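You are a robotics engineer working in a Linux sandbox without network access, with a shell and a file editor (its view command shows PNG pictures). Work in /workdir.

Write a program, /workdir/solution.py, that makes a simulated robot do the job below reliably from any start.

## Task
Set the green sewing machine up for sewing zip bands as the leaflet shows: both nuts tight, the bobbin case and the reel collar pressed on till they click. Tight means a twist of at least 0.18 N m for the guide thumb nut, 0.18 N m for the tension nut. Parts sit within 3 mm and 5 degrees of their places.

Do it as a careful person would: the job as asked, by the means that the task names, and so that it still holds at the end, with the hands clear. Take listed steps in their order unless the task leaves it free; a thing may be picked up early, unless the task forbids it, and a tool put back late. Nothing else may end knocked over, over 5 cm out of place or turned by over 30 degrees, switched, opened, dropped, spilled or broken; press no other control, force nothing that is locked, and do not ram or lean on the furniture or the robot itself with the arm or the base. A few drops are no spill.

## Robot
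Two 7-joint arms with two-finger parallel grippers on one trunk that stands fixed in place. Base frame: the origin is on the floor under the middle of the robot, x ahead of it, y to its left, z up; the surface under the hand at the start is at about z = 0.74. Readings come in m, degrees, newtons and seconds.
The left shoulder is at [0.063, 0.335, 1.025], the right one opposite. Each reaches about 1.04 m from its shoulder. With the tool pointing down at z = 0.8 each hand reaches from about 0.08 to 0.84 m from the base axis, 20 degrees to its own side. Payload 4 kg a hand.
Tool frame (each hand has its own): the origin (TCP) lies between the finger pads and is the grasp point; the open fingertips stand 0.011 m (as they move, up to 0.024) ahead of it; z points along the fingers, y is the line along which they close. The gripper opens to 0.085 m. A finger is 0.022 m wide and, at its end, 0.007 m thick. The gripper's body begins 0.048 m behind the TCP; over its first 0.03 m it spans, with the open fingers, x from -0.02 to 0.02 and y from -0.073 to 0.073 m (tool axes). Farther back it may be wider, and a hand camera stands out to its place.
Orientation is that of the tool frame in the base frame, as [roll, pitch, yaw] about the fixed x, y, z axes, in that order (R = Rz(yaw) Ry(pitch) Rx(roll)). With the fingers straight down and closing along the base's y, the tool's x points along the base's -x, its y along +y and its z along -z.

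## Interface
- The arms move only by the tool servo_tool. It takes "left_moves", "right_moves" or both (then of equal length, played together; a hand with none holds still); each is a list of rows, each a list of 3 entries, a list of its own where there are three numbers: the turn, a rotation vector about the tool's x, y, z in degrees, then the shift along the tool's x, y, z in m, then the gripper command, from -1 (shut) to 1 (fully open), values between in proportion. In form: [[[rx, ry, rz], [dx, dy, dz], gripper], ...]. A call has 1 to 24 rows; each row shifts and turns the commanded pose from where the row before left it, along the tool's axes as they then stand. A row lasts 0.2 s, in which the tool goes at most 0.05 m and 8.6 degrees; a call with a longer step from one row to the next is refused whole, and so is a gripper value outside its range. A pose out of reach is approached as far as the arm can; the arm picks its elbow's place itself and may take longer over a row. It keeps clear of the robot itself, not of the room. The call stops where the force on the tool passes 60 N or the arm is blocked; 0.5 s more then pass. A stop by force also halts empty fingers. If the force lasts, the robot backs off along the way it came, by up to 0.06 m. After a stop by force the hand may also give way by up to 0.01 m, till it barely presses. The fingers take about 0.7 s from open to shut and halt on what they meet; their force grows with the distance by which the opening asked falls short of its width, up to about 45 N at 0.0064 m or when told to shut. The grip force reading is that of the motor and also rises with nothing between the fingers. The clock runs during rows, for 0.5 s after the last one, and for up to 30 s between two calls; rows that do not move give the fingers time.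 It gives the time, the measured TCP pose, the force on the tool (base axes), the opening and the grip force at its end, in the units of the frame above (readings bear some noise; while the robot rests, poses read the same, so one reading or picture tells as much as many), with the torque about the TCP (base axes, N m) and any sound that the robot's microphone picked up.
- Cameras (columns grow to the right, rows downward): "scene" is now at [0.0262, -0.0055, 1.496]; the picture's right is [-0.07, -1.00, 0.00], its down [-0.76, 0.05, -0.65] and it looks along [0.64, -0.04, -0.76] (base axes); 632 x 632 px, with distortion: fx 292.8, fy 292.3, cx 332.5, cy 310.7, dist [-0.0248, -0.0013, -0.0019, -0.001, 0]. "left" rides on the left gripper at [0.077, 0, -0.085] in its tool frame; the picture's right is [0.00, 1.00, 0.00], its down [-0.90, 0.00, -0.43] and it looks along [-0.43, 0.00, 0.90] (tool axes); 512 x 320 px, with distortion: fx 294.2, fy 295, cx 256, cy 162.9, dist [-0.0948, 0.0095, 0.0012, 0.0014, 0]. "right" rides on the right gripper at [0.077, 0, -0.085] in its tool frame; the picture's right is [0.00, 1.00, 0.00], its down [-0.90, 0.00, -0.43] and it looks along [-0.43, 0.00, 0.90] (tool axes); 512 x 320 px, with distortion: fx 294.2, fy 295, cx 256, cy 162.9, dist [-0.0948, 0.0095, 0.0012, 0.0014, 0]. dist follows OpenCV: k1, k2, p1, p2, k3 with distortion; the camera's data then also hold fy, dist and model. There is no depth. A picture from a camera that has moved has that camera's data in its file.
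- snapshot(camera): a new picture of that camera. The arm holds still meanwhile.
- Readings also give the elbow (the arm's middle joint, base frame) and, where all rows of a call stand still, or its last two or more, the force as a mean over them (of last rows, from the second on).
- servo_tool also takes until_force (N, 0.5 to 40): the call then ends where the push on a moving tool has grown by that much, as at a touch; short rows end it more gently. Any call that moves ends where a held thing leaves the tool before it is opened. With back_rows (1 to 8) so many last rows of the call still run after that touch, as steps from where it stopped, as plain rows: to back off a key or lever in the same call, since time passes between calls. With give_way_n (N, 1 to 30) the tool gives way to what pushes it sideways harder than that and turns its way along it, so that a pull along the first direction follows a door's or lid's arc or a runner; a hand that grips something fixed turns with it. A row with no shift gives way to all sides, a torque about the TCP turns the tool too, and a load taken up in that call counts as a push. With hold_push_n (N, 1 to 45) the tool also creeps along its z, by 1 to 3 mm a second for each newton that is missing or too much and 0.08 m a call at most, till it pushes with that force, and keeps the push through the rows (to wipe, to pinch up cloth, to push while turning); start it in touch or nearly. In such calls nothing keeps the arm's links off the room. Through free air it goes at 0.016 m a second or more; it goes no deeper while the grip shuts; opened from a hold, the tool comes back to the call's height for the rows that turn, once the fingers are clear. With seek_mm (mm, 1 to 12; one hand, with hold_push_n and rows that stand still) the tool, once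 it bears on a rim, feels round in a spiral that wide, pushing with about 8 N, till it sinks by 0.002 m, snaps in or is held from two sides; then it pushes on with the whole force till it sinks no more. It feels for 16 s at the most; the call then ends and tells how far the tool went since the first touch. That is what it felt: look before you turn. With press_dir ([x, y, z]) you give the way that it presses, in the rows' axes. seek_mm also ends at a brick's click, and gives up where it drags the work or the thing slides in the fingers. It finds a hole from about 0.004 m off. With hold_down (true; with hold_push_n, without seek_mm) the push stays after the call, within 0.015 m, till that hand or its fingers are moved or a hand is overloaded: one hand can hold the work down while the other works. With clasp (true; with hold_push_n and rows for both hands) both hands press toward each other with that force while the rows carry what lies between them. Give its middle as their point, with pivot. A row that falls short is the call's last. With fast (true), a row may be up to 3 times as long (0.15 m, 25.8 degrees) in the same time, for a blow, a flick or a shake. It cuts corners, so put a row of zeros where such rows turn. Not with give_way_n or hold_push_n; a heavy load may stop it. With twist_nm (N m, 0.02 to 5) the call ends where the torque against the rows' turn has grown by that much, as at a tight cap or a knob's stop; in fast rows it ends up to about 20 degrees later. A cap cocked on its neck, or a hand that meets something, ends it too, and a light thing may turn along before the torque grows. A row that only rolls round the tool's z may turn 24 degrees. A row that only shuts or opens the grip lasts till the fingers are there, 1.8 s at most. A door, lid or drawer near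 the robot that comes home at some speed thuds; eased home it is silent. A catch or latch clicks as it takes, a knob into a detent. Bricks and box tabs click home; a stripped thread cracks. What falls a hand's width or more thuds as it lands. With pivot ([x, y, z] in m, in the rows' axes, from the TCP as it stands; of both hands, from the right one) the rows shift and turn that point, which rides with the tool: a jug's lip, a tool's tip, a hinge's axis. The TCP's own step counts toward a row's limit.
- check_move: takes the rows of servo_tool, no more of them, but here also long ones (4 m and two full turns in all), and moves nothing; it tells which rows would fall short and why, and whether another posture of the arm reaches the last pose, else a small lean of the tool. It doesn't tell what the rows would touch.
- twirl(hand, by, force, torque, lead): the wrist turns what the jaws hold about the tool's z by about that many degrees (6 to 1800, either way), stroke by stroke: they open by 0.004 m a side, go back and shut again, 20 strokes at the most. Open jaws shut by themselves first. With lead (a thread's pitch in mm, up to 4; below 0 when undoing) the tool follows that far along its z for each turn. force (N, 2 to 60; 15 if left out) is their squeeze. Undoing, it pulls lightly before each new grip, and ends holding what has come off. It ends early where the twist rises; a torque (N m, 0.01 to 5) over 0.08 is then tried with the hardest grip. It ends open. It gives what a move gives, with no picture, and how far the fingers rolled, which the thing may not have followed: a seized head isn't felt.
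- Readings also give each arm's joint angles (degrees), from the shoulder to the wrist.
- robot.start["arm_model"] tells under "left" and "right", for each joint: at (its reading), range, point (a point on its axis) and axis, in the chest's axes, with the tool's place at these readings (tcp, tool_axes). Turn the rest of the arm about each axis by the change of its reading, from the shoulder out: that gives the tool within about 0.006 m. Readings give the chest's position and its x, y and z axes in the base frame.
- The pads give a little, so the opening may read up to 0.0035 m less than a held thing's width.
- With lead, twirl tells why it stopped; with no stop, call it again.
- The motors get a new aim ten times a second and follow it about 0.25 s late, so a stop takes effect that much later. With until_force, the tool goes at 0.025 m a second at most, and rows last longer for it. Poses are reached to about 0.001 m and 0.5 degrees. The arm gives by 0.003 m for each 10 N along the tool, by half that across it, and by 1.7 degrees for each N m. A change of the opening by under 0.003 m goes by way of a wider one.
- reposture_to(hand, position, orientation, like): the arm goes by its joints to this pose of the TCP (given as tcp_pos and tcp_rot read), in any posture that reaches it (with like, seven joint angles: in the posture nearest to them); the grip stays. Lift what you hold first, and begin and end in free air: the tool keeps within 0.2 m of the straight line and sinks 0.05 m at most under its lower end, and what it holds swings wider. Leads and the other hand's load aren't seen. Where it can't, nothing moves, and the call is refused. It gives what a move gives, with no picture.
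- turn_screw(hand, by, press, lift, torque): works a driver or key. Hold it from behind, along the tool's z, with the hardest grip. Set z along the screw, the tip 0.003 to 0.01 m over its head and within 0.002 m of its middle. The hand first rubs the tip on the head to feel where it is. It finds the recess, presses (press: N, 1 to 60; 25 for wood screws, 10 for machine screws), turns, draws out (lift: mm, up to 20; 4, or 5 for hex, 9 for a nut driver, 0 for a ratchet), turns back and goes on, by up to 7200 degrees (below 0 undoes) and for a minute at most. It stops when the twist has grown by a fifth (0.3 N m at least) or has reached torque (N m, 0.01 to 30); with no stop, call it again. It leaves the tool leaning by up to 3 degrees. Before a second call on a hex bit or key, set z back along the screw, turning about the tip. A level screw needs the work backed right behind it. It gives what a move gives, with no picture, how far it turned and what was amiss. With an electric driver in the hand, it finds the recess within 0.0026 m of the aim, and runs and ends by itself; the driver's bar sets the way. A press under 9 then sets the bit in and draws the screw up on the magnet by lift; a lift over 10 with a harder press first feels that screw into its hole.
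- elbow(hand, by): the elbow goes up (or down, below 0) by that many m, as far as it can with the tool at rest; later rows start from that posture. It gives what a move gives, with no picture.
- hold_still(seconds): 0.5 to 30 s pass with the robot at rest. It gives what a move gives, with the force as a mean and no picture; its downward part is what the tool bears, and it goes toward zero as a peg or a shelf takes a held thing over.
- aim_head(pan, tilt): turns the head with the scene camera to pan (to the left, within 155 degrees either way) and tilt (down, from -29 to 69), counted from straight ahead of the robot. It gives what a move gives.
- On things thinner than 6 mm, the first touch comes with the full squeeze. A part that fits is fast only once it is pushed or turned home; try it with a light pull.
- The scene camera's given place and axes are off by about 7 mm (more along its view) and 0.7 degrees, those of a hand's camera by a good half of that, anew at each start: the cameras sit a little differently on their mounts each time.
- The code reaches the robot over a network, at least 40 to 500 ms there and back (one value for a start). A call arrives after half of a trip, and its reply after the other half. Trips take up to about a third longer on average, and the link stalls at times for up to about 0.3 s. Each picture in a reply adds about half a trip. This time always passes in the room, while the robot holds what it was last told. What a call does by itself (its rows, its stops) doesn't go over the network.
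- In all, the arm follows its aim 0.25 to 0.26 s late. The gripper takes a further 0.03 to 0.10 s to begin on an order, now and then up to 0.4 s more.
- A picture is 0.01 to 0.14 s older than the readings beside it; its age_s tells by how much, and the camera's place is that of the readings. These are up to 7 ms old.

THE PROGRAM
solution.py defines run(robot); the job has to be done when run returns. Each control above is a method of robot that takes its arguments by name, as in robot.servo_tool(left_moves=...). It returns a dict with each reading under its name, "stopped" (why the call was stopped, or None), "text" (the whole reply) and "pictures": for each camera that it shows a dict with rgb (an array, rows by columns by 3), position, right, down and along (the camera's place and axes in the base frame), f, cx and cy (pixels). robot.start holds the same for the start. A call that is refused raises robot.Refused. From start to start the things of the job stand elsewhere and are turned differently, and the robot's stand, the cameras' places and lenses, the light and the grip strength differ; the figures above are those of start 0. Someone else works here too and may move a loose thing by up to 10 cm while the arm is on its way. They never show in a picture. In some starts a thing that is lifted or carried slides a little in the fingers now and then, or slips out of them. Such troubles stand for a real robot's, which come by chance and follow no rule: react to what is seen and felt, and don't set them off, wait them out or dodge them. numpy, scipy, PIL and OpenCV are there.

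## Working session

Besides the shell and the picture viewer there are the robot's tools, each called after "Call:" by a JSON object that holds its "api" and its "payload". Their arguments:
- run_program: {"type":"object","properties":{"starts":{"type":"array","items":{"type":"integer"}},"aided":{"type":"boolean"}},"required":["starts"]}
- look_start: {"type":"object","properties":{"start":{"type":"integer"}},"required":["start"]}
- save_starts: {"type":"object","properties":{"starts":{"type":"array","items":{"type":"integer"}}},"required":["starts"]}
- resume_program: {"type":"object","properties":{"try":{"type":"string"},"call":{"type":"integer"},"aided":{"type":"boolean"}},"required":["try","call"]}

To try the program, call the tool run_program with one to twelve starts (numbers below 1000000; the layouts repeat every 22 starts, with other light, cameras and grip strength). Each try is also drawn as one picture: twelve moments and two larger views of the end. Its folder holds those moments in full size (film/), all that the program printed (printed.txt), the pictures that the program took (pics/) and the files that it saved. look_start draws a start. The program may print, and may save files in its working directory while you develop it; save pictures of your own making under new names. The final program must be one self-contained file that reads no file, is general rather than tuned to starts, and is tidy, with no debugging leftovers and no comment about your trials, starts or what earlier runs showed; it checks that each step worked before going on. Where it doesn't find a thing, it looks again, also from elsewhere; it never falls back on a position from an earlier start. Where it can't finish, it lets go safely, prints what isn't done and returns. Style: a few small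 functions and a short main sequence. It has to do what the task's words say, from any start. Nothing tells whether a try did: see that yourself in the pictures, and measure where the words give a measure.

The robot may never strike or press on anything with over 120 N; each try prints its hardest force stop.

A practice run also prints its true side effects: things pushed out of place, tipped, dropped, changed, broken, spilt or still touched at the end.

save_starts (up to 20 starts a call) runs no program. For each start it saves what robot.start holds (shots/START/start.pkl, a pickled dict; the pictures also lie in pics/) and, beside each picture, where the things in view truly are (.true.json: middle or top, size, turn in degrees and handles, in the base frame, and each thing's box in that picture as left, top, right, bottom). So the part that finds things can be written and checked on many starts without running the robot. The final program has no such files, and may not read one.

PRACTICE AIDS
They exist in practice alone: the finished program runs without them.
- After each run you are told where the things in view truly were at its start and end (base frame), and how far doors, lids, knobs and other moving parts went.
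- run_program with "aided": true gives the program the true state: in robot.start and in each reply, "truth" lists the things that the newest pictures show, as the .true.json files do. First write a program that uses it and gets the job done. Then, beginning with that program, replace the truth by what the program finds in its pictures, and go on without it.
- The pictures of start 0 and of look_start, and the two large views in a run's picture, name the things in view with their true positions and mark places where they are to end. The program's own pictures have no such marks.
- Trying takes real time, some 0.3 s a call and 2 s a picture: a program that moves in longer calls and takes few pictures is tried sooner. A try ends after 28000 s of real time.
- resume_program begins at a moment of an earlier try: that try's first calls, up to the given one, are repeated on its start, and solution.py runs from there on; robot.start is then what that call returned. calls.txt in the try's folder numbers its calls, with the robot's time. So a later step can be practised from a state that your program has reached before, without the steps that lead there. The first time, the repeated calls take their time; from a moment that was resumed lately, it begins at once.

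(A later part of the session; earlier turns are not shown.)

```bash
cd /workdir && cat src/a_geometry.py src/d_arm.py src/e_bench.py
```

```text
"""Sets the green sewing machine up for zip bands, in the order of its leaflet.

Lengths are in mm, angles in degrees, poses are 4 x 4 matrices in the base frame.
"""
import functools
import itertools
from dataclasses import dataclass, field, replace

import cv2
import numpy as np
from scipy.optimize import linear_sum_assignment
from scipy.sparse.csgraph import dijkstra
from scipy.spatial.transform import Rotation

TABLE = 740.0
UP = np.array([0.0, 0.0, 1.0])


class Trouble(Exception):
    """A step did not work."""


class Lost(Trouble):
    """The part is not in the fingers."""


class Missing(Trouble):
    """The part cannot be found."""


# ---------------------------------------------------------------- geometry

def turn(vector):
    return Rotation.from_rotvec(np.radians(vector)).as_matrix()


def turn_vector(matrix):
    return np.degrees(Rotation.from_matrix(matrix).as_rotvec())


def pose(position=(0, 0, 0), rotation=(0, 0, 0)):
    """A pose from a position and a rotation vector or matrix."""
    result = np.eye(4)
    result[:3, :3] = rotation if np.ndim(rotation) == 2 else turn(rotation)
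    result[:3, 3] = position
    return result


def apply(frame, points):
    return np.asarray(points) @ frame[:3, :3].T + frame[:3, 3]


def raised(frame, height):
    return pose(UP * height) @ frame


def inverse(frame):
    return np.linalg.inv(frame)


def length(vectors):
    return np.linalg.norm(vectors, axis=-1)


def tilt(frame):
    return np.degrees(np.arccos(np.clip(frame[2, 2], -1, 1)))


def heading(frame):
    return np.degrees(np.arctan2(frame[1, 0], frame[0, 0]))


def ring(radius, z, centre=(0, 0), count=32):
    angle = np.arange(count) * 2 * np.pi / count
    return np.c_[centre[0] + radius * np.cos(angle), centre[1] + radius * np.sin(angle), np.full(count, z)]


def circle(radius, z, centre=(0, 0)):
    """Rows of points and directions along a level circle."""
    out = ring(1, 0, count=int(10 + 1.2 * radius))
    return np.c_[radius * out + [*centre, z], np.cross(UP, out)]


def corners(*ranges):
    return np.array(list(itertools.product(*ranges)), float)


@dataclass
class Solid:
    """A box or, with a radius, a cylinder, which may narrow upward by taper per mm or have a bore."""
    frame: np.ndarray
    half: np.ndarray
    radius: float = 0.0
    taper: float = 0.0
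    bore: float = -np.inf

    def moved(self, frame):
        return replace(self, frame=frame @ self.frame)

    def bounds(self):
        reach = np.abs(self.frame[:3, :3]) @ self.half + abs(self.taper) * self.half[2]
        return self.frame[:3, 3] - reach, self.frame[:3, 3] + reach

    def distance(self, points):
        local = (points - self.frame[:3, 3]) @ self.frame[:3, :3]
        x, y, z = np.moveaxis(np.abs(local) - self.half, -1, 0)
        if self.radius:
            out = np.hypot(local[..., 0], local[..., 1])
            side = np.maximum(out - self.radius + self.taper * local[..., 2], self.bore - out)
        else:
            side = np.hypot(np.maximum(x, 0), np.maximum(y, 0)) + np.minimum(np.maximum(x, y), 0)
        return np.hypot(np.maximum(side, 0), np.maximum(z, 0)) + np.minimum(np.maximum(side, z), 0)

    def edges(self):
        """Rows of points and directions along its edges."""
        if self.radius:
            rows = [circle(self.radius - self.taper * z, z) for z in (-self.half[2], self.half[2])]
        else:
            rows = []
            for axis, half in zip(np.eye(3), self.half):
                count = round(half / 3)
                spans = [np.linspace(-half, half, 2 * count + 1)[1::2] if along else (-other, other)
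                         for along, other in zip(axis, self.half)]
                rows += [np.r_[point, axis] for point in corners(*spans)]
        rows = np.vstack(rows)
        return np.c_[apply(self.frame, rows[:, :3]), rows[:, 3:] @ self.frame[:3, :3].T]

    def hides(self, eye, points):
        back = inverse(self.frame)
        start = apply(back, points)
        way = apply(back, eye) - start + 1e-9
        half = self.half - 0.5
        a, b = (-half - start) / way, (half - start) / way
        enter, leave = np.minimum(a, b).max(-1), np.maximum(a, b).min(-1)
        return (enter < leave) & (leave > 0) & (enter < 1)


def box(xs, ys, zs):
    ranges = np.array([xs, ys, zs], float)
    return Solid(pose(ranges.mean(1)), np.ptp(ranges, axis=1) / 2)


def rod(radius, zs, centre=(0, 0), **more):
    return Solid(pose([*centre, np.mean(zs)]), np.array([radius, radius, np.ptp(zs) / 2]), radius, **more)


# ---------------------------------------------------------------- the machine
# Its frame lies on the table under the middle of the bed: x to the right, y to the back.

BED = 35.7
BAY, PIN, STUD = (-128, 5), (-28, -60), (4, -60)
TOP_POST, CONE_POST, REEL_POST = (5.4, 14.6), (222, 20), (-222, -35)
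BOLTS = corners((-248, 248), (-82, 82))
BODY = [
    box((-260, 260), (-94, 94), (0, 10)),
    box((-180, 180), (-88, -29), (10, BED)), box((-180, 180), (39, 88), (10, BED)),
    box((-180, -162), (-88, 88), (10, BED)), box((-94, 180), (-88, 88), (10, BED)),
    box((-87, -35), (-13, 43), (110, 215)), box((-35, 100), (-8.5, 40), (150, 206)),
    box((85, 152), (-20, 52), (BED, 210)), box((150, 172), (-17, 49), (142, 208)),
]
CONTROLS = [rod(9, (215, 228), (-67, 20)), box((-65, -55), (-36, -13), (174, 186)),
            box((-75, -50), (-5, 30), (BED, 110)), box((108, 136), (-31, -20), (101, 129))]
POSTS = [rod(3, (BED, 47), PIN), rod(3, (BED, 56), STUD), rod(3, (211, 254), TOP_POST),
         rod(5, (16, 88), CONE_POST), rod(5, (14, 60), REEL_POST)] + [rod(6, (10, 14), bolt) for bolt in BOLTS]
SEATS = [rod(11, (206, 211), TOP_POST), rod(10, (10, 16), CONE_POST), rod(32, (10, 14), REEL_POST),
         rod(20.4, (10, 18.5), BAY)]


# ---------------------------------------------------------------- the hand

def fingertip(opening):
    """How far the fingertips stand ahead of the TCP."""
    return np.sqrt(57.5 ** 2 - (opening / 2 - 5.5) ** 2) - 33.2


def linkage(opening):
    """The outer joints (y, z) of a finger's linkage, from the palm outward."""
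    swing = np.arccos((opening / 2 - 5.5) / 57.5) - 0.99
    elbow = np.array([30.6 + 31.7 * np.cos(swing), -83.7 + 31.7 * np.sin(swing)])
    return elbow, np.array([opening / 2 + 25.7, fingertip(opening) - 51])


def hand_spheres(opening):
    """Rows (x, y, z, radius) that cover hand and wrist; the first FINGER_SPHERES are the pads."""
    face, tip = opening / 2, fingertip(opening)
    elbow, knuckle = linkage(opening)
    pads = [(x, face + y, tip - 2.5, 2.5) for x in (-8.5, 0, 8.5) for y in (2.5, 5)]
    pads += [(x, face + 6.5, tip - z, 6.5) for x in (-4.5, 4.5) for z in (11, 20, 29)]
    links = [(x, *(elbow + (knuckle - elbow) * t), 9) for x in (-7, 7) for t in (0, 0.33, 0.67, 1)]
    links += [(x, face + 15, tip - 40, 10) for x in (-8, 8)]
    links += [(x, 14 + face * t, -75 + (tip + 30) * t, 9) for x in (-10, 10) for t in (0.3, 0.7)]
    links += [(0, 40, -80, 16), (0, 12, -100, 30), (50, 30, -151, 20), (66, 25, -151, 17)]
    body = [(-42, 0, -94, 15), (-42, 0, -110, 15), (81, 0, -98, 22), (55, 0, -115, 18), (64, 0, -151, 18)]
    body += [(0, 0, -z, 39) for z in (115, 140, 165, 190, 215)] + [(0, 0, -z, 49) for z in (255, 282, 310)]
    mirror = np.array([1, -1, 1, 1])
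    return np.vstack([pads, pads * mirror, links, links * mirror, body])


FINGER_SPHERES = 24


def finger_outlines(opening):
    """Convex point sets that cover what the hand's camera sees of the fingers."""
    face, tip = opening / 2, fingertip(opening)
    elbow, knuckle = linkage(opening)
    pad = np.vstack([corners((-11, 11), (face, face + 8), (tip, tip - 38)),
                     corners((-11, 11), [face + 14], (tip - 6, tip - 38))])
    links = np.vstack([corners((-19, 19), (face + 1, face + 14), [tip - 37]), corners((-19, 19), [5], [-72]),
                       corners((-15, 15), [face + 16], [tip - 26]),
                       corners((-15, 15), [knuckle[0] + 8], [knuckle[1] + 7]),
                       corners((-15, 15), [elbow[0] + 9], [max(elbow[1], -75)])])
    return [piece * [1, side, 1] for piece in (pad, links) for side in (1, -1)]


# ---------------------------------------------------------------- where an arm can be

DOWN = np.diag([-1.0, 1.0, -1.0])
UPPER_ARM, FOREARM, HAND = 421.0, 314.0, 309.5
WIDE = 85.0
STIFFNESS = np.array([6.0, 6.0, 2.6])       # N per mm


def stack(positions, rotations):
    frames = np.tile(np.eye(4), (len(rotations), 1, 1))
    frames[:, :3, :3], frames[:, :3, 3] = rotations, positions
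    return frames


def downward(yaws, leans):
    """Tool orientations for each pair: at yaw 0 the camera is on the robot's side, and a lean above 0 raises it."""
    return turn(np.outer(yaws, UP)) @ DOWN @ turn(np.outer(leans, [0, 1, 0]))


def frames_of(settings):
    """Tool poses from rows of x, y, z, yaw, and the fingers' lean toward x and y."""
    swing = turn(np.c_[settings[:, 5], -settings[:, 4], np.zeros(len(settings))])
    return stack(settings[:, :3], swing @ turn(np.outer(settings[:, 3], UP)) @ DOWN)


def nearest(spheres, solids):
    """The gap between each sphere (x, y, z, radius in the last axis) and the table or the nearest solid, up to 25."""
    points, radii = spheres[..., :3].reshape(-1, 3), spheres[..., 3].ravel()
    low, high = (points.T - radii - 25).copy(), (points.T + radii + 25).copy()
    lowest, highest = low.min(1, initial=np.inf), high.max(1, initial=-np.inf)
    gaps = np.minimum(points[:, 2] - TABLE - radii, 25.0)
    for solid in solids:
        start, end = solid.bounds
        if np.all((start < highest) & (end > lowest)):
            near = np.flatnonzero((low[2] < end[2]) & (low[1] < end[1]) & (high[1] > start[1])
                                  & (low[0] < end[0]) & (high[0] > start[0]))
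            if len(near):
                gaps[near] = np.minimum(gaps[near], solid.distance(points[near]) - radii[near])
    return gaps.reshape(spheres.shape[:-1])


def carried(frames, spheres):
    points = spheres[:, :3] @ frames[:, :3, :3].transpose(0, 2, 1) + frames[:, None, :3, 3]
    return np.concatenate([points, np.broadcast_to(spheres[:, 3:], points.shape[:2] + (1,))], axis=-1)


class Reach:
    """An arm's geometry, with its elbow up."""

    def __init__(self, shoulder):
        self.shoulder = shoulder
        self.trail = np.zeros((0, 6))       # the settings of its latest routes

    def joints(self, frames):
        """Elbow, wrist, the camera's turn away from the elbow, and the room left to the nearest joint limit."""
        x, z = frames[:, :3, 0], frames[:, :3, 2]
        wrist = frames[:, :3, 3] - HAND * z
        span = length(wrist - self.shoulder)
        out = (wrist - self.shoulder) / span[:, None]
        along = (UPPER_ARM ** 2 - FOREARM ** 2 + span ** 2) / (2 * span)
        rise = UP - out * out[:, 2:]
        rise *= (np.sqrt(np.maximum(UPPER_ARM ** 2 - along ** 2, 0)) / length(rise))[:, None]
        elbow = self.shoulder + out * along[:, None] + rise
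        back = (elbow - wrist) / length(elbow - wrist)[:, None]
        bend = np.degrees(np.arccos(np.clip(-(back * z).sum(1), -1, 1)))
        roll = np.degrees(np.arctan2((np.cross(x, back) * z).sum(1), (back * x).sum(1))) % 360
        ease = np.min([722 - span, span - 285, bend - 18, 108 - bend, roll - 22, 338 - roll], axis=0)
        return elbow, wrist, roll, ease

    def room(self, frames, opening, solids, load=None):
        """For each tool pose, the gap to the surroundings and the room to the joint limits.
        The pads may come 3 mm closer than the rest; load holds spheres that ride with the tool."""
        elbow, wrist, _, ease = self.joints(frames)
        spheres = carried(frames, np.vstack([hand_spheres(opening)] + ([] if load is None else [load])))
        low_elbow = elbow - UP * 0.3 * np.maximum(elbow[:, 2:] - wrist[:, 2:], 0)
        forearm = [np.c_[wrist + (low_elbow - wrist) * share, np.full(len(frames), 50)] for share in (0.15, 0.3, 0.5, 0.7)]
        gaps = nearest(np.concatenate([spheres, np.stack(forearm, axis=1)], axis=1), solids)
        gaps[:, :FINGER_SPHERES] += 3
        return gaps.min(1), ease

    def setting(self, frame):
        """The row for frames_of, with the yaw counted so that going from row to row avoids the wrist's stop."""
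        z = frame[:3, 2]
        lean = z[:2] / max(length(z[:2]), 1e-9) * np.degrees(np.arctan2(length(z[:2]), -z[2]))
        x = turn([lean[1], -lean[0], 0]).T @ frame[:3, 0]
        _, wrist, roll, _ = self.joints(frame[None])
        about = np.degrees(np.arctan2(*(wrist[0] - self.shoulder)[1::-1])) + roll[0]
        return np.r_[frame[:3, 3], about + (np.degrees(np.arctan2(-x[1], -x[0])) - about + 180) % 360 - 180, lean]

    def waypoints(self, start, goal):
        """Settings that a route may go through: over either end, drawn in or not, and between them."""
        rows = []
        for end, other in ((start, goal), (goal, start)):
            out = (end[:2] - self.shoulder[:2]) / length(end[:2] - self.shoulder[:2])
            for lift, pull in itertools.product((0, 30, 70, 120, 190, 260, 330), (0, 50, 120)):
                place = end[:3] + np.r_[-out * pull, lift]
                rows += [np.r_[place, end[3:]], np.r_[place, other[3], end[4:]], np.r_[place, end[3], out * 15]]
            rows += [np.r_[end[:3] - back * frames_of(end[None])[0, :3, 2], end[3:]] for back in (50, 110)]
        middle = (start + goal) / 2
        for x, y, z in itertools.product((400, middle[0], 760), (start[1], middle[1], goal[1]), (870, 960, 1060)):
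            rows.append(np.r_[x, y, z, middle[3], np.interp(x, (400, 760), (0, 25)), 0])
        return np.array(rows)

    def route(self, start, goal, opening, solids, load, margin, scatter):
        """The settings of a short way between two tool poses that keeps the margin, or None.
        So many waypoints as scatter says are added by chance."""
        start, goal = self.setting(start), self.setting(goal)
        nodes = np.vstack([start, goal, self.waypoints(start, goal), self.trail])
        chance = np.random.default_rng(len(self.trail))
        nodes = np.vstack([nodes, chance.choice(nodes, scatter) + chance.normal(0, [30, 30, 30, 25, 12, 12], (scatter, 6))])
        gaps, ease = self.room(frames_of(nodes), opening, solids, load)
        keep = (np.arange(len(nodes)) < 2) | ((gaps > margin) & (ease > 0))
        nodes, gaps, ease = nodes[keep], np.minimum(gaps[keep] - 1, margin), np.minimum(ease[keep] - 3, 0)

        def free(a, b):
            share = np.linspace(0, 1, int(3 + 4 * rows_between(nodes[a], nodes[b])))
            way = share * 45 * rows_between(nodes[a], nodes[b])
            found = self.room(frames_of(nodes[a] + np.outer(share, nodes[b] - nodes[a])), opening, solids, load)
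            needed = np.minimum(np.minimum(gaps[a] + 0.1 * way, gaps[b] + 0.1 * way[::-1]), margin)
            return np.all(found[0] > needed) and np.all(found[1] > min(ease[a], ease[b]))

        change = nodes[:, None] - nodes
        cost = rows_between(0, change) + length(change[..., :3]) / 90 + 4
        known = set()
        for _ in range(1500):
            distance, before = dijkstra(cost, indices=0, return_predecessors=True)
            if np.isinf(distance[1]):
                return None
            path = [1]
            while path[0] != 0:
                path.insert(0, before[path[0]])
            for leg in sorted(zip(path, path[1:]), key=lambda pair: min(pair)):
                if leg not in known and not free(*leg):
                    cost[leg] = np.inf
                    break
                known.add(leg)
            else:
                return nodes[path]
        return None


def rows_between(a, b):
    """How many rows of 45 mm and 8 degrees it takes from one setting to another."""
    change = b - a
    return np.maximum(length(change[..., :3]) / 45, (abs(change[..., 3]) + length(change[..., 4:])) / 8)


# ---------------------------------------------------------------- moving an arm

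class Arm(Reach):
    """One arm: its readings, the pose that it was last sent to (aim), and its moves."""

    def __init__(self, robot, side):
        self.robot, self.side, self.sign = robot, side, 1 if side == "left" else -1
        start = robot.start
        super().__init__(1000 * np.array(start["chest position"]) + [60, 335 * self.sign, 0])
        self.take(start)
        self.aim, self.asked, self.moves, self.sounds = self.tool, WIDE, 1, []
        picture = start["pictures"][side]
        left, _, right = np.linalg.svd(np.array([picture["right"], picture["down"], picture["along"]]).T)
        self.camera = Camera(inverse(self.tool) @ pose(1000 * np.array(picture["position"]), left @ right))
        self.home = stack([330, 520 * self.sign, 1100], downward([180], [0]))[0]

    def take(self, reply):
        def reading(name):
            return np.array(reply.get(f"{self.side}_mean {name}", reply[f"{self.side}_{name}"]))
        self.tool = pose(1000 * reading("tcp_pos"), Rotation.from_euler("xyz", reading("tcp_rot"), True).as_matrix())
        self.force, self.torque = reading("force"), reading("ft_torque")
        self.opening, self.elbow = 1000 * reading("opening"), 1000 * reading("elbow")
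        return reply

    def play(self, frames, **options):
        """Sends the tool through these poses; gives why it stopped early, if it did."""
        for first in range(0, len(frames), 24):
            rows = []
            for frame in frames[first:first + 24]:
                step = inverse(self.aim) @ frame
                spin, shift = turn_vector(step[:3, :3]).round(1), step[:3, 3].round(1)
                rows.append([spin.tolist(), (shift / 1000).round(4).tolist(), self.asked / 42.5 - 1])
                self.aim = self.aim @ pose(shift, spin)
            reply = self.take(self.robot.servo_tool(**{f"{self.side}_moves": rows}, **options))
            self.sounds.append(str(reply.get("heard")))
            stopped = reply["stopped"] or next((key for key in reply if "out of reach" in key), None)
            if stopped:
                self.aim = self.tool
                if "left the tool" in stopped:
                    raise Lost("it slipped out of the fingers")
                return stopped
        return None

    def glide(self, goal, speed=1.0):
        """Goes straight to a pose or setting through free air, gently at both ends."""
        start = self.setting(self.aim)
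        goal = self.setting(goal) if goal.ndim == 2 else goal
        steps = np.r_[0.4, np.ones(int(rows_between(start, goal) / speed)), 0.7, 0.4, 0.15, 0.05, 0]
        stopped = self.play(frames_of(start + np.outer(np.cumsum(steps) / steps.sum(), goal - start)))
        if stopped:
            raise Trouble(f"the {self.side} arm was stopped: {stopped}")
        error = inverse(self.aim) @ self.tool
        if length(self.force) < 3:
            self.moves = self.moves + 1 if length(error[:3, 3]) < 4 else 1
            gain = max(1 / self.moves, 0.25)
            self.aim = self.aim @ pose(gain * error[:3, 3], gain * turn_vector(error[:3, :3]))

    def lower(self, depth, force):
        """Goes straight down by depth, or till the push has grown by force; tells whether it touched."""
        top = self.aim
        stopped = self.play([raised(top, -z) for z in np.linspace(0, depth, int(depth / 4) + 2)[1:]], until_force=force)
        if stopped and "as was asked" in stopped:
            self.aim = raised(top, self.tool[2, 3] - top[2, 3])
        elif stopped:
            raise Trouble(f"the {self.side} arm was stopped: {stopped}")
        return stopped is not None

    def seek(self):
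        """Feels round for the hole or post under the held part and pushes it on, then takes the load off."""
        if not self.play([self.aim] * 3, seek_mm=4, hold_push_n=8, press_dir=(-self.aim[2, :3]).tolist()):
            self.aim = pose(-self.force / STIFFNESS) @ self.tool
            self.play([self.tool] * 3)
        self.moves = 0

    def set_opening(self, width):
        width = float(np.clip(width, 0, WIDE))
        if abs(width - self.asked) > 0.5:
            self.asked = width
            self.play([self.aim] * 2)

    def follow(self, route):
        self.trail = np.vstack([self.trail, route])[-12:]
        for setting in route[1:]:
            self.glide(setting)
        if length(self.elbow - self.joints(self.tool[None])[0][0]) > 60:
            self.take(self.robot.elbow(hand=self.side, by=0.2))
            self.aim = self.tool

    def unfold(self):
        """Goes to its home pose in a posture with the elbow up."""
        angles = Rotation.from_matrix(self.home[:3, :3]).as_euler("xyz", degrees=True)
        self.take(self.robot.reposture_to(hand=self.side, position=(self.home[:3, 3] / 1000).tolist(),
                                          orientation=angles.tolist(), like=[-34, 0, 0, 97, 0, 83, 34]))
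        self.aim, self.moves = self.tool, 1

    def rest(self):
        return self.take(self.robot.hold_still(seconds=0.5))

    def shoot(self):
        self.rest()
        picture = self.robot.snapshot(camera=self.side)["pictures"][self.side]
        return Shot(picture, self.camera, self.tool, self.opening)


# ---------------------------------------------------------------- the bench

# For the left hand: where its camera stands, and the tool's yaw and lean. The right hand's are mirrored.
SURVEY = [((400, 440, 1160), 180, 15), ((500, 480, 1170), 180, 22), ((600, 440, 1170), 180, 25),
          ((690, 480, 1170), 180, 28), ((770, 420, 1160), 180, 30), ((770, 110, 1150), 180, 25),
          ((600, 130, 1150), 180, 25), ((560, 230, 1140), 270, 0), ((420, 120, 1140), 180, 15),
          ((560, -60, 1150), 90, 0)]

CLUTTER = box((200, 1100), (-900, 900), (TABLE, TABLE + 22))     # blocks and trays may lie anywhere


def backdrop(shots, machine):
    """Solids for the leaflets and the wall, which rise behind the machine and lean away from it."""
    xs, ys = np.arange(700, 1100, 5.0), np.arange(-560, 760, 5.0)
    grid = np.stack(np.meshgrid(xs, ys, [TABLE]), -1)[:, :, 0]
    seen = np.array([shot.sees(grid, [solid.moved(machine) for solid in BODY]) for shot in shots])
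    wood = np.array([read(shot.colours["wood"], shot.project(grid)) > 0.5 for shot in shots]) & seen
    covered = ((wood.sum(0) <= 0.25 * seen.sum(0)) & (seen.any(0) | (xs > 850))).astype(np.uint8)
    covered = cv2.morphologyEx(covered, cv2.MORPH_CLOSE, np.ones((3, 3), np.uint8))
    covered = cv2.morphologyEx(covered, cv2.MORPH_OPEN, np.ones((23, 23), np.uint8))
    solids = [box((1010, 1100), (-900, 900), (TABLE, 1600))]
    for first in range(0, len(ys), 12):
        rows, columns = np.nonzero(covered[first:first + 12])
        if len(columns) and xs[columns.min()] < 930:
            span = ys[first + rows[columns < columns.min() + 12]]
            foot = pose([xs[columns.min()] - 4, 0, TABLE], [0, 36, 0])
            solids.append(box((0, 120), (span.min() - 10, span.max() + 10), (0, 335)).moved(foot))
    return solids


class Bench:
    """Both arms and all that is known of the work on the table."""

    def __init__(self, robot):
        self.arms = [Arm(robot, "left"), Arm(robot, "right")]
        self.parts = make_parts()
        self.machine, self.body, self.fixed = None, [], []
        self.busy = None        # the arm that is away from its home pose
        self.held = None        # the move whose part is in its fingers

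    def solids(self, *without):
        """Everything that a hand has to keep clear of, but for the given parts."""
        loose = [part for part in self.parts if part.pose is not None and part not in without]
        return self.fixed + [solid for part in loose for solid in part.at(part.pose)]

    def seat_of(self, part):
        return self.machine @ pose([*part.seat.centre, part.seat.height])

    def way(self, arm, start, goal, opening, move):
        """A free route between two tool poses, with the part of a move in the hand if there is one; or None."""
        part = move and move.part
        load = move and carried(inverse(move.grasp)[None], part.spheres)[0]
        for margin, scatter in ((16, 0), (11, 0), (7, 200)):
            route = arm.route(start, goal, opening, self.solids(part) + [CLUTTER], load, margin, scatter)
            if route is not None:
                return route
        return None

    def travel(self, arm, goal):
        """Takes the arm and what it holds to a pose, once the other arm is out of the way."""
        if self.busy not in (None, arm):
            self.park()
        self.busy = arm
        route = self.way(arm, arm.aim, goal, arm.opening, self.held)
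        if route is None:
            raise Trouble(f"the {arm.side} arm has no free way")
        arm.follow(route)

    def park(self):
        if self.busy:
            self.travel(self.busy, self.busy.home)
            self.busy = None

    def survey(self):
        """Looks over the whole table from high above with both hands' cameras."""
        shots = []
        for arm in self.arms:
            for eye, yaw, lean in SURVEY:
                axes = downward([yaw * arm.sign], [lean])[0]
                self.travel(arm, pose(np.multiply(eye, [1, arm.sign, 1]) - axes @ arm.camera.mount[:3, 3], axes))
                arm.set_opening(WIDE)
                shots.append(arm.shoot())
            learn_wood(shots[-len(SURVEY):])
        return shots

    def find_machine(self, shots):
        self.machine = fit_machine(shots, rough_machine(shots))
        self.body = [solid.moved(self.machine) for solid in BODY]
        self.fixed = self.body + [solid.moved(self.machine) for solid in CONTROLS + POSTS + SEATS]
        self.fixed += backdrop(shots, self.machine)

    def viewpoint(self, arm, point, slant, distance=180, avoid=()):
        """A free pose from which the hand's camera sees a point, about slant degrees from straight above
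        and not from where the shots in avoid were taken; with its cost."""
        yaws, leans, ranges, aside = corners(range(0, 360, 20), (-15, -5, 7, 20, 33, 48),
                                             distance + np.array([0, 50, 110]), (-0.4, 0, 0.4)).T
        axes = downward(yaws, leans)
        sight = aside[:, None] * (axes @ arm.camera.mount[:3, 0]) + axes @ arm.camera.mount[:3, :3] @ [0, -0.1, 1]
        sight /= length(sight)[:, None]
        eyes = point - sight * ranges[:, None]
        frames = stack(eyes - axes @ arm.camera.mount[:3, 3], axes)
        solids = self.solids()
        gaps, ease = arm.room(frames, WIDE, solids)
        rays = point + UP * 8 + (eyes - point)[:, None] * np.linspace(0.2, 1, 17)[:, None]
        blocked = nearest(np.concatenate([rays, np.zeros(rays.shape[:2] + (1,))], axis=-1), self.body).min(1) < 14
        roll = arm.joints(frames)[2] - arm.joints(arm.aim[None])[2]
        cost = abs(np.degrees(np.arccos(-sight[:, 2])) - slant) / 6 + (ranges - distance) / 25
        cost += abs(roll) / 60 + 3 * abs(aside) + 12 * blocked
        for shot in avoid:
            cost += 10 * ramp(length(sight - (point - shot.eye) / length(point - shot.eye)), 0.5, 0.1)
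        cost[(gaps < 20) | (ease < 4)] = np.inf
        return frames[cost.argmin()], cost.min()

    def look_at(self, arm, point, slant, **options):
        """Takes a close picture of a point, with this arm unless the other gets a much better view."""
        views = [(self.viewpoint(other, point, slant, **options), other) for other in self.arms]
        (frame, cost), arm = min(views, key=lambda view: view[0][1] + 5 * (view[1] is not arm))
        if np.isinf(cost):
            raise Trouble("no camera gets a view of it")
        self.travel(arm, frame)
        arm.set_opening(WIDE)
        return arm.shoot()
```

```bash
cd /workdir && cat src/c_parts.py
```

```text
# ---------------------------------------------------------------- the parts
# A part's frame lies in the middle of its underside.

@dataclass
class Hold:
    """A way to grip a part."""
    width: float
    low: float                  # how high over its underside the pads end
    middle: float = 0.0         # the place on its x axis
    yaw: float = 0.0            # the tool's, in its frame
    true: bool = True           # whether the pads line it up well enough to fit it

    def grasp(self, lean):
        """The tool's pose in the part's frame. Steep leans are for parts that lie on their side."""
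        inset, low = min(6, 0.35 * abs(lean)), self.low
        if abs(lean) > 40:
            inset, low = min(inset, (self.width / 2 - 1.5) / np.cos(np.radians(lean)) - 11), max(low - 7, 2)
        axes = downward([self.yaw], [lean])[0]
        height = low + (11 - inset) * abs(np.sin(np.radians(lean)))
        return pose([self.middle, 0, height] - axes @ [-np.sign(lean) * inset, 0, fingertip(self.width)], axes)


@dataclass
class Seat:
    """Where a part belongs, in the machine's frame."""
    centre: tuple
    height: float
    rise: float                 # how far above it the part first meets the machine
    clicks: bool = False
    thread: float = 0.0         # how much higher a nut rests before it is screwed down


@dataclass(eq=False)
class Part:
    name: str
    seat: Seat
    holds: list
    solids: list
    holes: list                 # rims that show besides the solids' edges: (radius, z, centre)
    looks: list                 # (material, points of it)
    spot: tuple                 # the blob to search for: (material, middle, radius)
    round: bool = True
    reversible: bool = False    # the same upside down
    pose: np.ndarray = None     # where it was last seen
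    leads: list = field(default_factory=list)       # other poses worth a look
    failed: list = field(default_factory=list)      # tool poses from which it could not be gripped
    done: bool = False

    def at(self, frame):
        return [solid.moved(frame) for solid in self.solids]

    def middle(self, frames):
        return frames[..., :3, :3] @ np.mean(self.extent, axis=0) + frames[..., :3, 3]

    def lowest(self, frame):
        return min(apply(frame, self.rims[:, :3])[:, 2].min(), frame[2, 3])

    def rims(self):
        """Points and directions along all its sharp edges."""
        rows = np.vstack([solid.edges() for solid in self.solids])
        across = np.cross(rows[:, 3:], [0.3, 0.5, 0.8])
        across /= length(across)[:, None]
        probes = [rows[:, :3] + a * across + b * np.cross(rows[:, 3:], across) for a, b, _ in ring(0.25, 0, count=16)]
        buried = np.mean(np.min([solid.distance(np.array(probes)) for solid in self.solids], axis=0) < 0, axis=0)
        sharp = (abs(buried - 0.5) > 0.13) & (buried < 0.9)
        return np.vstack([rows[sharp]] + [circle(radius, z, centre) for radius, z, centre in self.holes])

    def edges(self, eye):
        """Those of its edges and outlines that show from eye, all in its own frame."""
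        rows = [self.rims]
        for solid in self.solids:
            if solid.radius and solid.half[2] > 3:
                across = min(solid.radius / max(length(eye[:2]), 1e-6), 1.0)
                for angle in np.arctan2(eye[1], eye[0]) + np.arccos(across) * np.array([-1, 1]):
                    out = np.array([np.cos(angle), np.sin(angle), 0])
                    way = UP - solid.taper * out
                    heights = np.linspace(-0.7, 0.7, int(2 + solid.half[2] / 4))[:, None] * solid.half[2]
                    line = solid.frame[:3, 3] + solid.radius * out + heights * way
                    rows.append(np.c_[line, np.tile(way, (len(line), 1))])
        rows = np.vstack(rows)
        sight = eye - rows[:, :3]
        probes = rows[:, :3] + np.array([0.8, 2, 4, 7, 11, 17, 26, 40])[:, None, None] * sight / length(sight)[:, None]
        free = np.min([solid.distance(probes).min(0) for solid in self.solids], axis=0) > -0.2
        return rows[free, :3], rows[free, 3:]

    def extent(self):
        return np.minimum(self.rims[:, :3].min(0), 0), self.rims[:, :3].max(0)

    @property
    def size(self):
        return np.ptp(self.extent, axis=0).max()

    @property
    def radius(self):
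        return self.extent[1][1]

    @property
    def flip(self):
        return pose(UP * self.extent[1][2], [180, 0, 0])

    def twins(self, frame):
        """All the poses that stand for the same state as this one."""
        if not self.round:
            return frame[None]
        level = np.degrees(np.arctan2(frame[2, 1], frame[2, 0]))
        frames = frame @ stack(0, turn(np.outer(level + np.arange(0, 360, 10), UP)))
        return np.vstack([frames, frames @ self.flip]) if self.reversible else frames

    def spheres(self):
        return np.c_[self.rims[::3, :3], np.zeros(len(self.rims[::3]))]


def round_part(name, seat, hold, material, solids, holes, **more):
    radius, height = max(s.radius for s in solids), holes[0][1]
    face = np.vstack([ring(radius * share, height - 2, count=8) for share in (0.55, 0.8)])
    more = {"looks": [(material, face)], "spot": (material, (0, 0, height - 2), radius), **more}
    return Part(name, seat, [hold], solids, [(r, z, (0, 0)) for r, z in holes], **more)


def make_parts():
    """The parts in the leaflet's order."""
    def disc(height):
        return round_part("tension disc", Seat(TOP_POST, height, 254 - height), Hold(32, 0.7), "metal",
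                          [rod(12.4, (0.5, 3.8), taper=-1.7), rod(15.9, (3.8, 4.4))], [(3.4, 6.8)], reversible=True)

    return [
        round_part("bobbin case", Seat(BAY, 18.5, 20, clicks=True), Hold(33.5, 4), "black",
                   [rod(17, (1.2, 8.6), bore=13.8), rod(13.8, (1.2, 3.2)), rod(2.6, (3.2, 11.3))],
                   [(13.8, 9.3), (1, 12.9)]),
        round_part("large bobbin", Seat(BAY, 21, 17, clicks=True), Hold(25.6, 6.6), "metal",
                   [rod(12.9, (0.5, 11))], [(3, 11.2)], reversible=True),
        Part("bay cover plate", Seat(BAY, 33, 8),
             [Hold(35.4, 4.8, -12, yaw) for yaw in (0, 180)] + [Hold(13.4, 4.8, -12, yaw) for yaw in (90, 270)],
             [box((-32.8, 32.8), (-32.8, 32.8), (1, 2.8)), box((-18.7, -5.3), (-17.6, 17.6), (2.8, 14.3))], [],
             [("grey", corners((-28, 8, 28), (-28, 0, 28), [3])), ("black", corners((-15, -9), (-13, 0, 13), [14]))],
             ("grey", (0, 0, 3), 36), round=False),
        Part("zip guide", Seat((-34, -60), BED, 21),
             [Hold(37.2, 6.5, -33, yaw) for yaw in (90, 270)] + [Hold(43.6, 1.5, -15.5, yaw, False) for yaw in (0, 180)],
             [box((-51.6, -48.8), (-21.8, 21.8), (0, 13.7)), box((-17, -14.4), (-21.8, 21.8), (0, 13.7)),
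              box((-48.8, -17), (-21.8, 21.8), (0, 2.5)), box((-14.4, 52.2), (-11, 11), (0, 5))],
             [(3.7, 5, (6.1, 0)), (3.7, 5, (38.1, 0))],
             [("brass", corners((-47, -33, -19), (-17, 0, 17), [5])), ("brass", corners((-4, 14, 30, 47), (-7, 7), [4]))],
             ("brass", (-33, 0, 5), 23), round=False),
        round_part("guide thumb nut", Seat(STUD, 40.7, 16, thread=6.3), Hold(25.6, 5.5), "black",
                   [rod(8, (0, 4.8)), rod(12.8, (4.8, 14.6))], [(3.5, 16), (11.7, 16), (3.5, 0)]),
        disc(211), disc(218),
        round_part("tension spring", Seat(TOP_POST, 225, 29), Hold(13.2, 6), "wire",
                   [rod(6.6, (0.3, 17.2))], [(4.4, 17)], reversible=True, spot=("wire", (0, 0, 11), 7),
                   looks=[("wire", np.vstack([ring(3, z, count=5) for z in (8, 15)]))]),
        round_part("tension nut", Seat(TOP_POST, 243, 11, thread=6), Hold(27.6, 5.5), "red",
                   [rod(8, (0, 5)), rod(13.8, (5, 14.6))], [(3.3, 16), (12.7, 16), (3.3, 0)]),
        round_part("cone dish", Seat(CONE_POST, 16, 72), Hold(57, 2), "black",
                   [rod(28.7, (0.3, 10.8), bore=26.8), rod(26.8, (0.3, 4))], [(26.8, 11.7), (5.6, 4)]),
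        round_part("small thread cone", Seat(CONE_POST, 20, 68), Hold(39.5, 65), "cream",
                   [rod(22.1, (4, 88), taper=0.093), rod(9.2, (88, 102)), rod(24.3, (0, 4))], [(6, 102)],
                   spot=("blue", (0, 0, 98), 10),
                   looks=[("cream", np.vstack([ring(14, z, count=6) for z in (50, 84)])), ("blue", ring(7.5, 101, count=6))]),
        round_part("zip reel", Seat(REEL_POST, 14, 46), Hold(55.7, 12), "cream",
                   [rod(28, (0, 30))], [(5.7, 30)], reversible=True),
        round_part("reel collar", Seat(REEL_POST, 45, 15, clicks=True), Hold(27.4, 5.5), "blue",
                   [rod(13.9, (0.6, 12.7))], [(5.4, 13.3)], reversible=True),
    ]


# ---------------------------------------------------------------- finding parts

def outline(part, frame, shot, solids):
    """The part's edges that a shot would show at this pose: their points, their pixels and normals in the
    picture, and shares that keep edges that fall together from counting twice."""
    points, ways = part.edges(apply(inverse(frame), shot.eye))
    points, ahead = apply(frame, points), apply(frame, points + ways)
    pixels = shot.project(points)
    along = shot.project(ahead) - pixels
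    seen = shot.sees(points, solids) & (length(along) > 0.1)
    seen &= seen.mean() > 0.4
    pixels, along = pixels[seen], along[seen]
    normals, apart = along[:, ::-1] * [-1, 1] / length(along)[:, None], pixels[:, None] - pixels
    overlap = ((apart * normals).sum(-1) / 1.8) ** 2 + (length(apart) / (4 * length(along) + 1)) ** 2
    return points[seen], pixels, normals, 1 / np.exp(-overlap).sum(0)


def sweep(part, frame, shots, solids, shifts):
    """Tries the pose at each of the shifts; gives how much of its outline shows at the best one, and that pose."""
    middles, score = part.middle(frame) + np.vstack([[0, 0, 0], shifts]), np.zeros(len(shifts))
    for shot in shots:
        _, pixels, normals, shares = outline(part, frame, shot, solids)
        if len(pixels):
            centres, ranges = shot.project(middles), length(middles - shot.eye)
            moved = centres[1:, None] + (pixels - centres[0]) * (ranges[0] / ranges[1:, None, None])
            doubled = np.c_[normals[:, 0] ** 2 - normals[:, 1] ** 2, 2 * normals.prod(1)] * shares[:, None]
            score += read(shot.grain, moved).reshape(len(shifts), -1) @ doubled.ravel() / np.sqrt(shares.sum())
    return score.max(), pose(shifts[score.argmax()]) @ frame


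def fit_part(part, frame, shots, solids, slack, reaches=(3, 2, 2), axes=np.eye(3)):
    """Moves the pose onto the part's edges in the shots, within slack along and about the given axes.
    Gives the pose, the share of its edges that were found, and how much edge there was to find."""
    moved = np.zeros(6)
    for reach in reaches:
        handle, rows = pose(part.middle(frame), axes), []
        for shot in shots:
            points, pixels, normals, shares = outline(part, frame, shot, solids)
            if len(points):
                change, steps = slopes(shot.rgb, pixels, normals, reach)
                offsets, strength = edge_offsets(length(change), steps, reach)
                ends = (pixels + normals * offsets[:, None])[:, None] + normals[:, None, ::-1] * [[1, -1], [-1, 1]]
                askew = length(np.diff(read(shot.rgb, ends), axis=1)[:, 0])
                rows.append(np.c_[pixel_shifts(shot, points, normals, handle), offsets, ramp(strength - askew, 1, 8), shares])
        if not rows:
            return frame, 0.0, 0.0
        jacobian, (offsets, weights, shares) = np.vstack(rows)[:, :6], np.vstack(rows)[:, 6:].T
        step = robust_step(jacobian, offsets, weights * shares, 0.3 * reach, -moved, np.array(slack, float))
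        moved += step
        frame = handle @ pose(step[:3], step[3:]) @ inverse(handle) @ frame
    return frame, np.average(weights * np.exp(-((offsets - jacobian @ step) / 0.9) ** 2), weights=shares), shares.sum()


def colour_match(part, frames, shots, solids):
    """For a stack of poses, how well the shots show the part's materials there and none of them around it."""
    low, high = part.extent
    if part.round:
        around = ring(high[0] + 3 + 0.3 * high[2], 0.6 * high[2], count=16)
    else:
        around = part.rims[:, :3] + 5 * np.sign(part.rims[:, :3]) * [1, 1, 0]
        around = around[np.min([solid.distance(around) for solid in part.solids], axis=0) > 4.5][::6]
    probes = [(material, points, 1 / len(part.looks)) for material, points in part.looks] + [(part.spot[0], around, -0.7)]
    middles = frames[:, :3, :3] @ part.spot[1] + frames[:, :3, 3]
    total, count = np.zeros(len(frames)), np.full(len(frames), 0.3)
    for shot in shots:
        seen = shot.sees(middles, solids)
        if seen.any():
            for material, points, weight in probes:
                world = points @ frames[seen, :3, :3].transpose(0, 2, 1) + frames[seen, None, :3, 3]
                total[seen] += weight * read(shot.colours[material], shot.project(world)).mean(1)
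            count += seen
    return total / count


def blobs(shot, material, radius, height):
    """The pixels of the clearest blobs of a material that have about this radius at this height."""
    size = radius * shot.focal[0] / max(length(shot.on_level(shot.centre, TABLE + 8 + height)[0] - shot.eye), 80)
    shrink = min(1.0, 5 / size)
    small = cv2.resize(shot.colours[material], None, fx=shrink, fy=shrink, interpolation=cv2.INTER_AREA)
    blob = cv2.GaussianBlur(small, (0, 0), 0.55 * size * shrink) - cv2.GaussianBlur(small, (0, 0), 1.3 * size * shrink)
    rows, columns = np.nonzero((blob == cv2.dilate(blob, np.ones((5, 5)))) & (blob > 0.08))
    best = np.argsort(-blob[rows, columns])[:5 if radius > 10 else 14]
    return (np.c_[columns, rows][best] + 0.5) / shrink - 0.5


LIFTS = (0, 8, 16)      # the table, a parts block, a pedestal on it


def ground(points, machine):
    """The height of the table, or of the machine's board, bed or seats, under each point."""
    local, height = apply(inverse(machine), points), np.zeros(len(points))
    for solid in BODY[:5] + SEATS[1:]:
        over = solid.distance(np.c_[local[:, :2], np.full(len(local), solid.frame[2, 3])]) < 0
        height[over] = np.maximum(height[over], solid.frame[2, 3] + solid.half[2])
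    return TABLE + height


def lies(part):
    """The ways in which the part may rest on the origin's level, as poses; the upright ones come first."""
    if not part.round:
        turns = [turn([0, 0, yaw]) for yaw in range(0, 360, 12)]
    else:
        turns = [np.eye(3)] + [turn([180, 0, 0])] * (not part.reversible)
        turns += [turn(22 * axis) for axis in ring(1, 0, count=6) if part.extent[1][0] > 10]
        if part.extent[1][2] > 0.8 * part.extent[1][0]:
            turns += [turn([0, 0, yaw]) @ turn([90, 0, 0]) for yaw in range(0, 180 if part.reversible else 360, 30)]
    return np.array([pose(-UP * part.lowest(pose(rotation=rotation)), rotation) for rotation in turns])


def guesses(part, shots, machine):
    """Poses of the part that would account for the blobs of its material, on the table or raised on a block."""
    material, middle, radius = part.spot
    frames = []
    for shot in shots:
        pixels = blobs(shot, material, radius, middle[2])
        for lie, lift in itertools.product(lies(part) if len(pixels) else (), LIFTS):
            offset = apply(lie, middle)
            level = ground(shot.on_level(pixels, TABLE + offset[2] + 15), machine)
            for point in shot.on_level(pixels, np.maximum(level, TABLE + lift) + offset[2]):
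                frames.append(lie.copy())
                frames[-1][:3, 3] += point - offset
    return np.reshape(frames, (-1, 4, 4))


@dataclass
class Sighting:
    pose: np.ndarray
    sure: float         # from 0 to about 0.9
    evidence: float     # tells apart the ways in which a part may lie at one place


def rate(part, frame, shots, solids, level):
    """Fits a pose to the shots, keeping it level or not, and judges the fit."""
    reaches = (7, 5, 4, 3, 2, 2) if not part.round else (3, 2, 2) if level else (4, 3, 3, 2, 2, 2)
    frame, support, amount = fit_part(part, frame, shots, solids, [5, 5, 4, *[1e-3 if level else 15] * 2, 15], reaches)
    colour = ramp(colour_match(part, frame[None], shots, solids)[0], -0.2, 0.35)
    support *= colour * ramp(TABLE - part.lowest(frame), 8, 2.5) * min(len(shots) / 2, 1)
    support *= (1 if level else 0.92) * (1 if frame[2, 2] > -0.5 else 0.96)
    return Sighting(frame, support, (support - 0.3) * amount)


def best_lie(part, frames, shots, machine):
    """The best sighting to be had from some guessed poses at one place."""
    middle, blinds = part.middle(frames[0]), [solid.moved(machine) for solid in BODY]
    views = sorted((shot for shot in shots if shot.sees(middle[None], blinds)[0]), key=lambda s: length(s.eye - middle))[:4]
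    steps, level, askew = np.arange(-10.5, 11, 1.5), [], []
    for frame in frames if views else ():
        floor = ground(part.middle(frame)[None], machine)[0]
        lifts = np.maximum(floor, TABLE + np.array(LIFTS)) - part.lowest(frame)
        if abs(frame[2, 2]) > 0.999:
            level += [sweep(part, frame, views, blinds, corners(steps, steps, [lift])) for lift in set(lifts)]
        else:
            askew.append(sweep(part, frame, views, blinds, corners(steps, steps, lifts[0] + np.arange(-10, 13, 2))))
    level, askew = ([frame for _, frame in sorted(swept, key=lambda found: -found[0])[:4]] for swept in (level, askew))
    rated = [rate(part, frame, views, blinds, True) for frame in level]
    rated += [rate(part, frame, views, blinds, False) for frame in askew + level[:0 if part.round else 3]]
    return max(rated, key=lambda sighting: sighting.evidence, default=Sighting(frames[0], 0, 0))


def sightings(part, shots, machine, solids, places, tries):
    """The part's likeliest places that are clear of the solids, the best first.
    At each, so many ways of lying are tried."""
    frames = guesses(part, shots, machine)
    middles, ways = part.middle(frames), frames[:, :3, 2 if part.round else 0]
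    spots = frames[:, :3, :3] @ part.spot[1] + frames[:, :3, 3]
    left = (abs(middles[:, 0] - 610) < 370) & (abs(middles[:, 1]) < 700)
    for solid in solids:
        left &= solid.distance(middles) > 2
    match = colour_match(part, frames, shots, [solid.moved(machine) for solid in BODY])
    match, found = match + 0.1 * (abs(frames[:, 2, 2]) > 0.999), []
    while len(found) < places and left.any():
        here = left & (length((spots - spots[np.argmax(np.where(left, match, -9))])[:, :2]) < part.spot[2] + 10)
        left &= ~here
        chosen = []
        while len(chosen) < tries and here.any():
            best = np.argmax(np.where(here, match, -9))
            alike = here & (length(ways - ways[best]) < 0.01)
            chosen.append(np.median(frames[alike & (length((spots - spots[best])[:, :2]) < 17)], axis=0))
            here &= ~alike
        found.append(best_lie(part, chosen, shots, machine))
    found = [one for one in found if all(solid.distance(part.middle(one.pose)) > 0 for solid in solids)]
    return sorted(found, key=lambda sighting: -sighting.sure)
```

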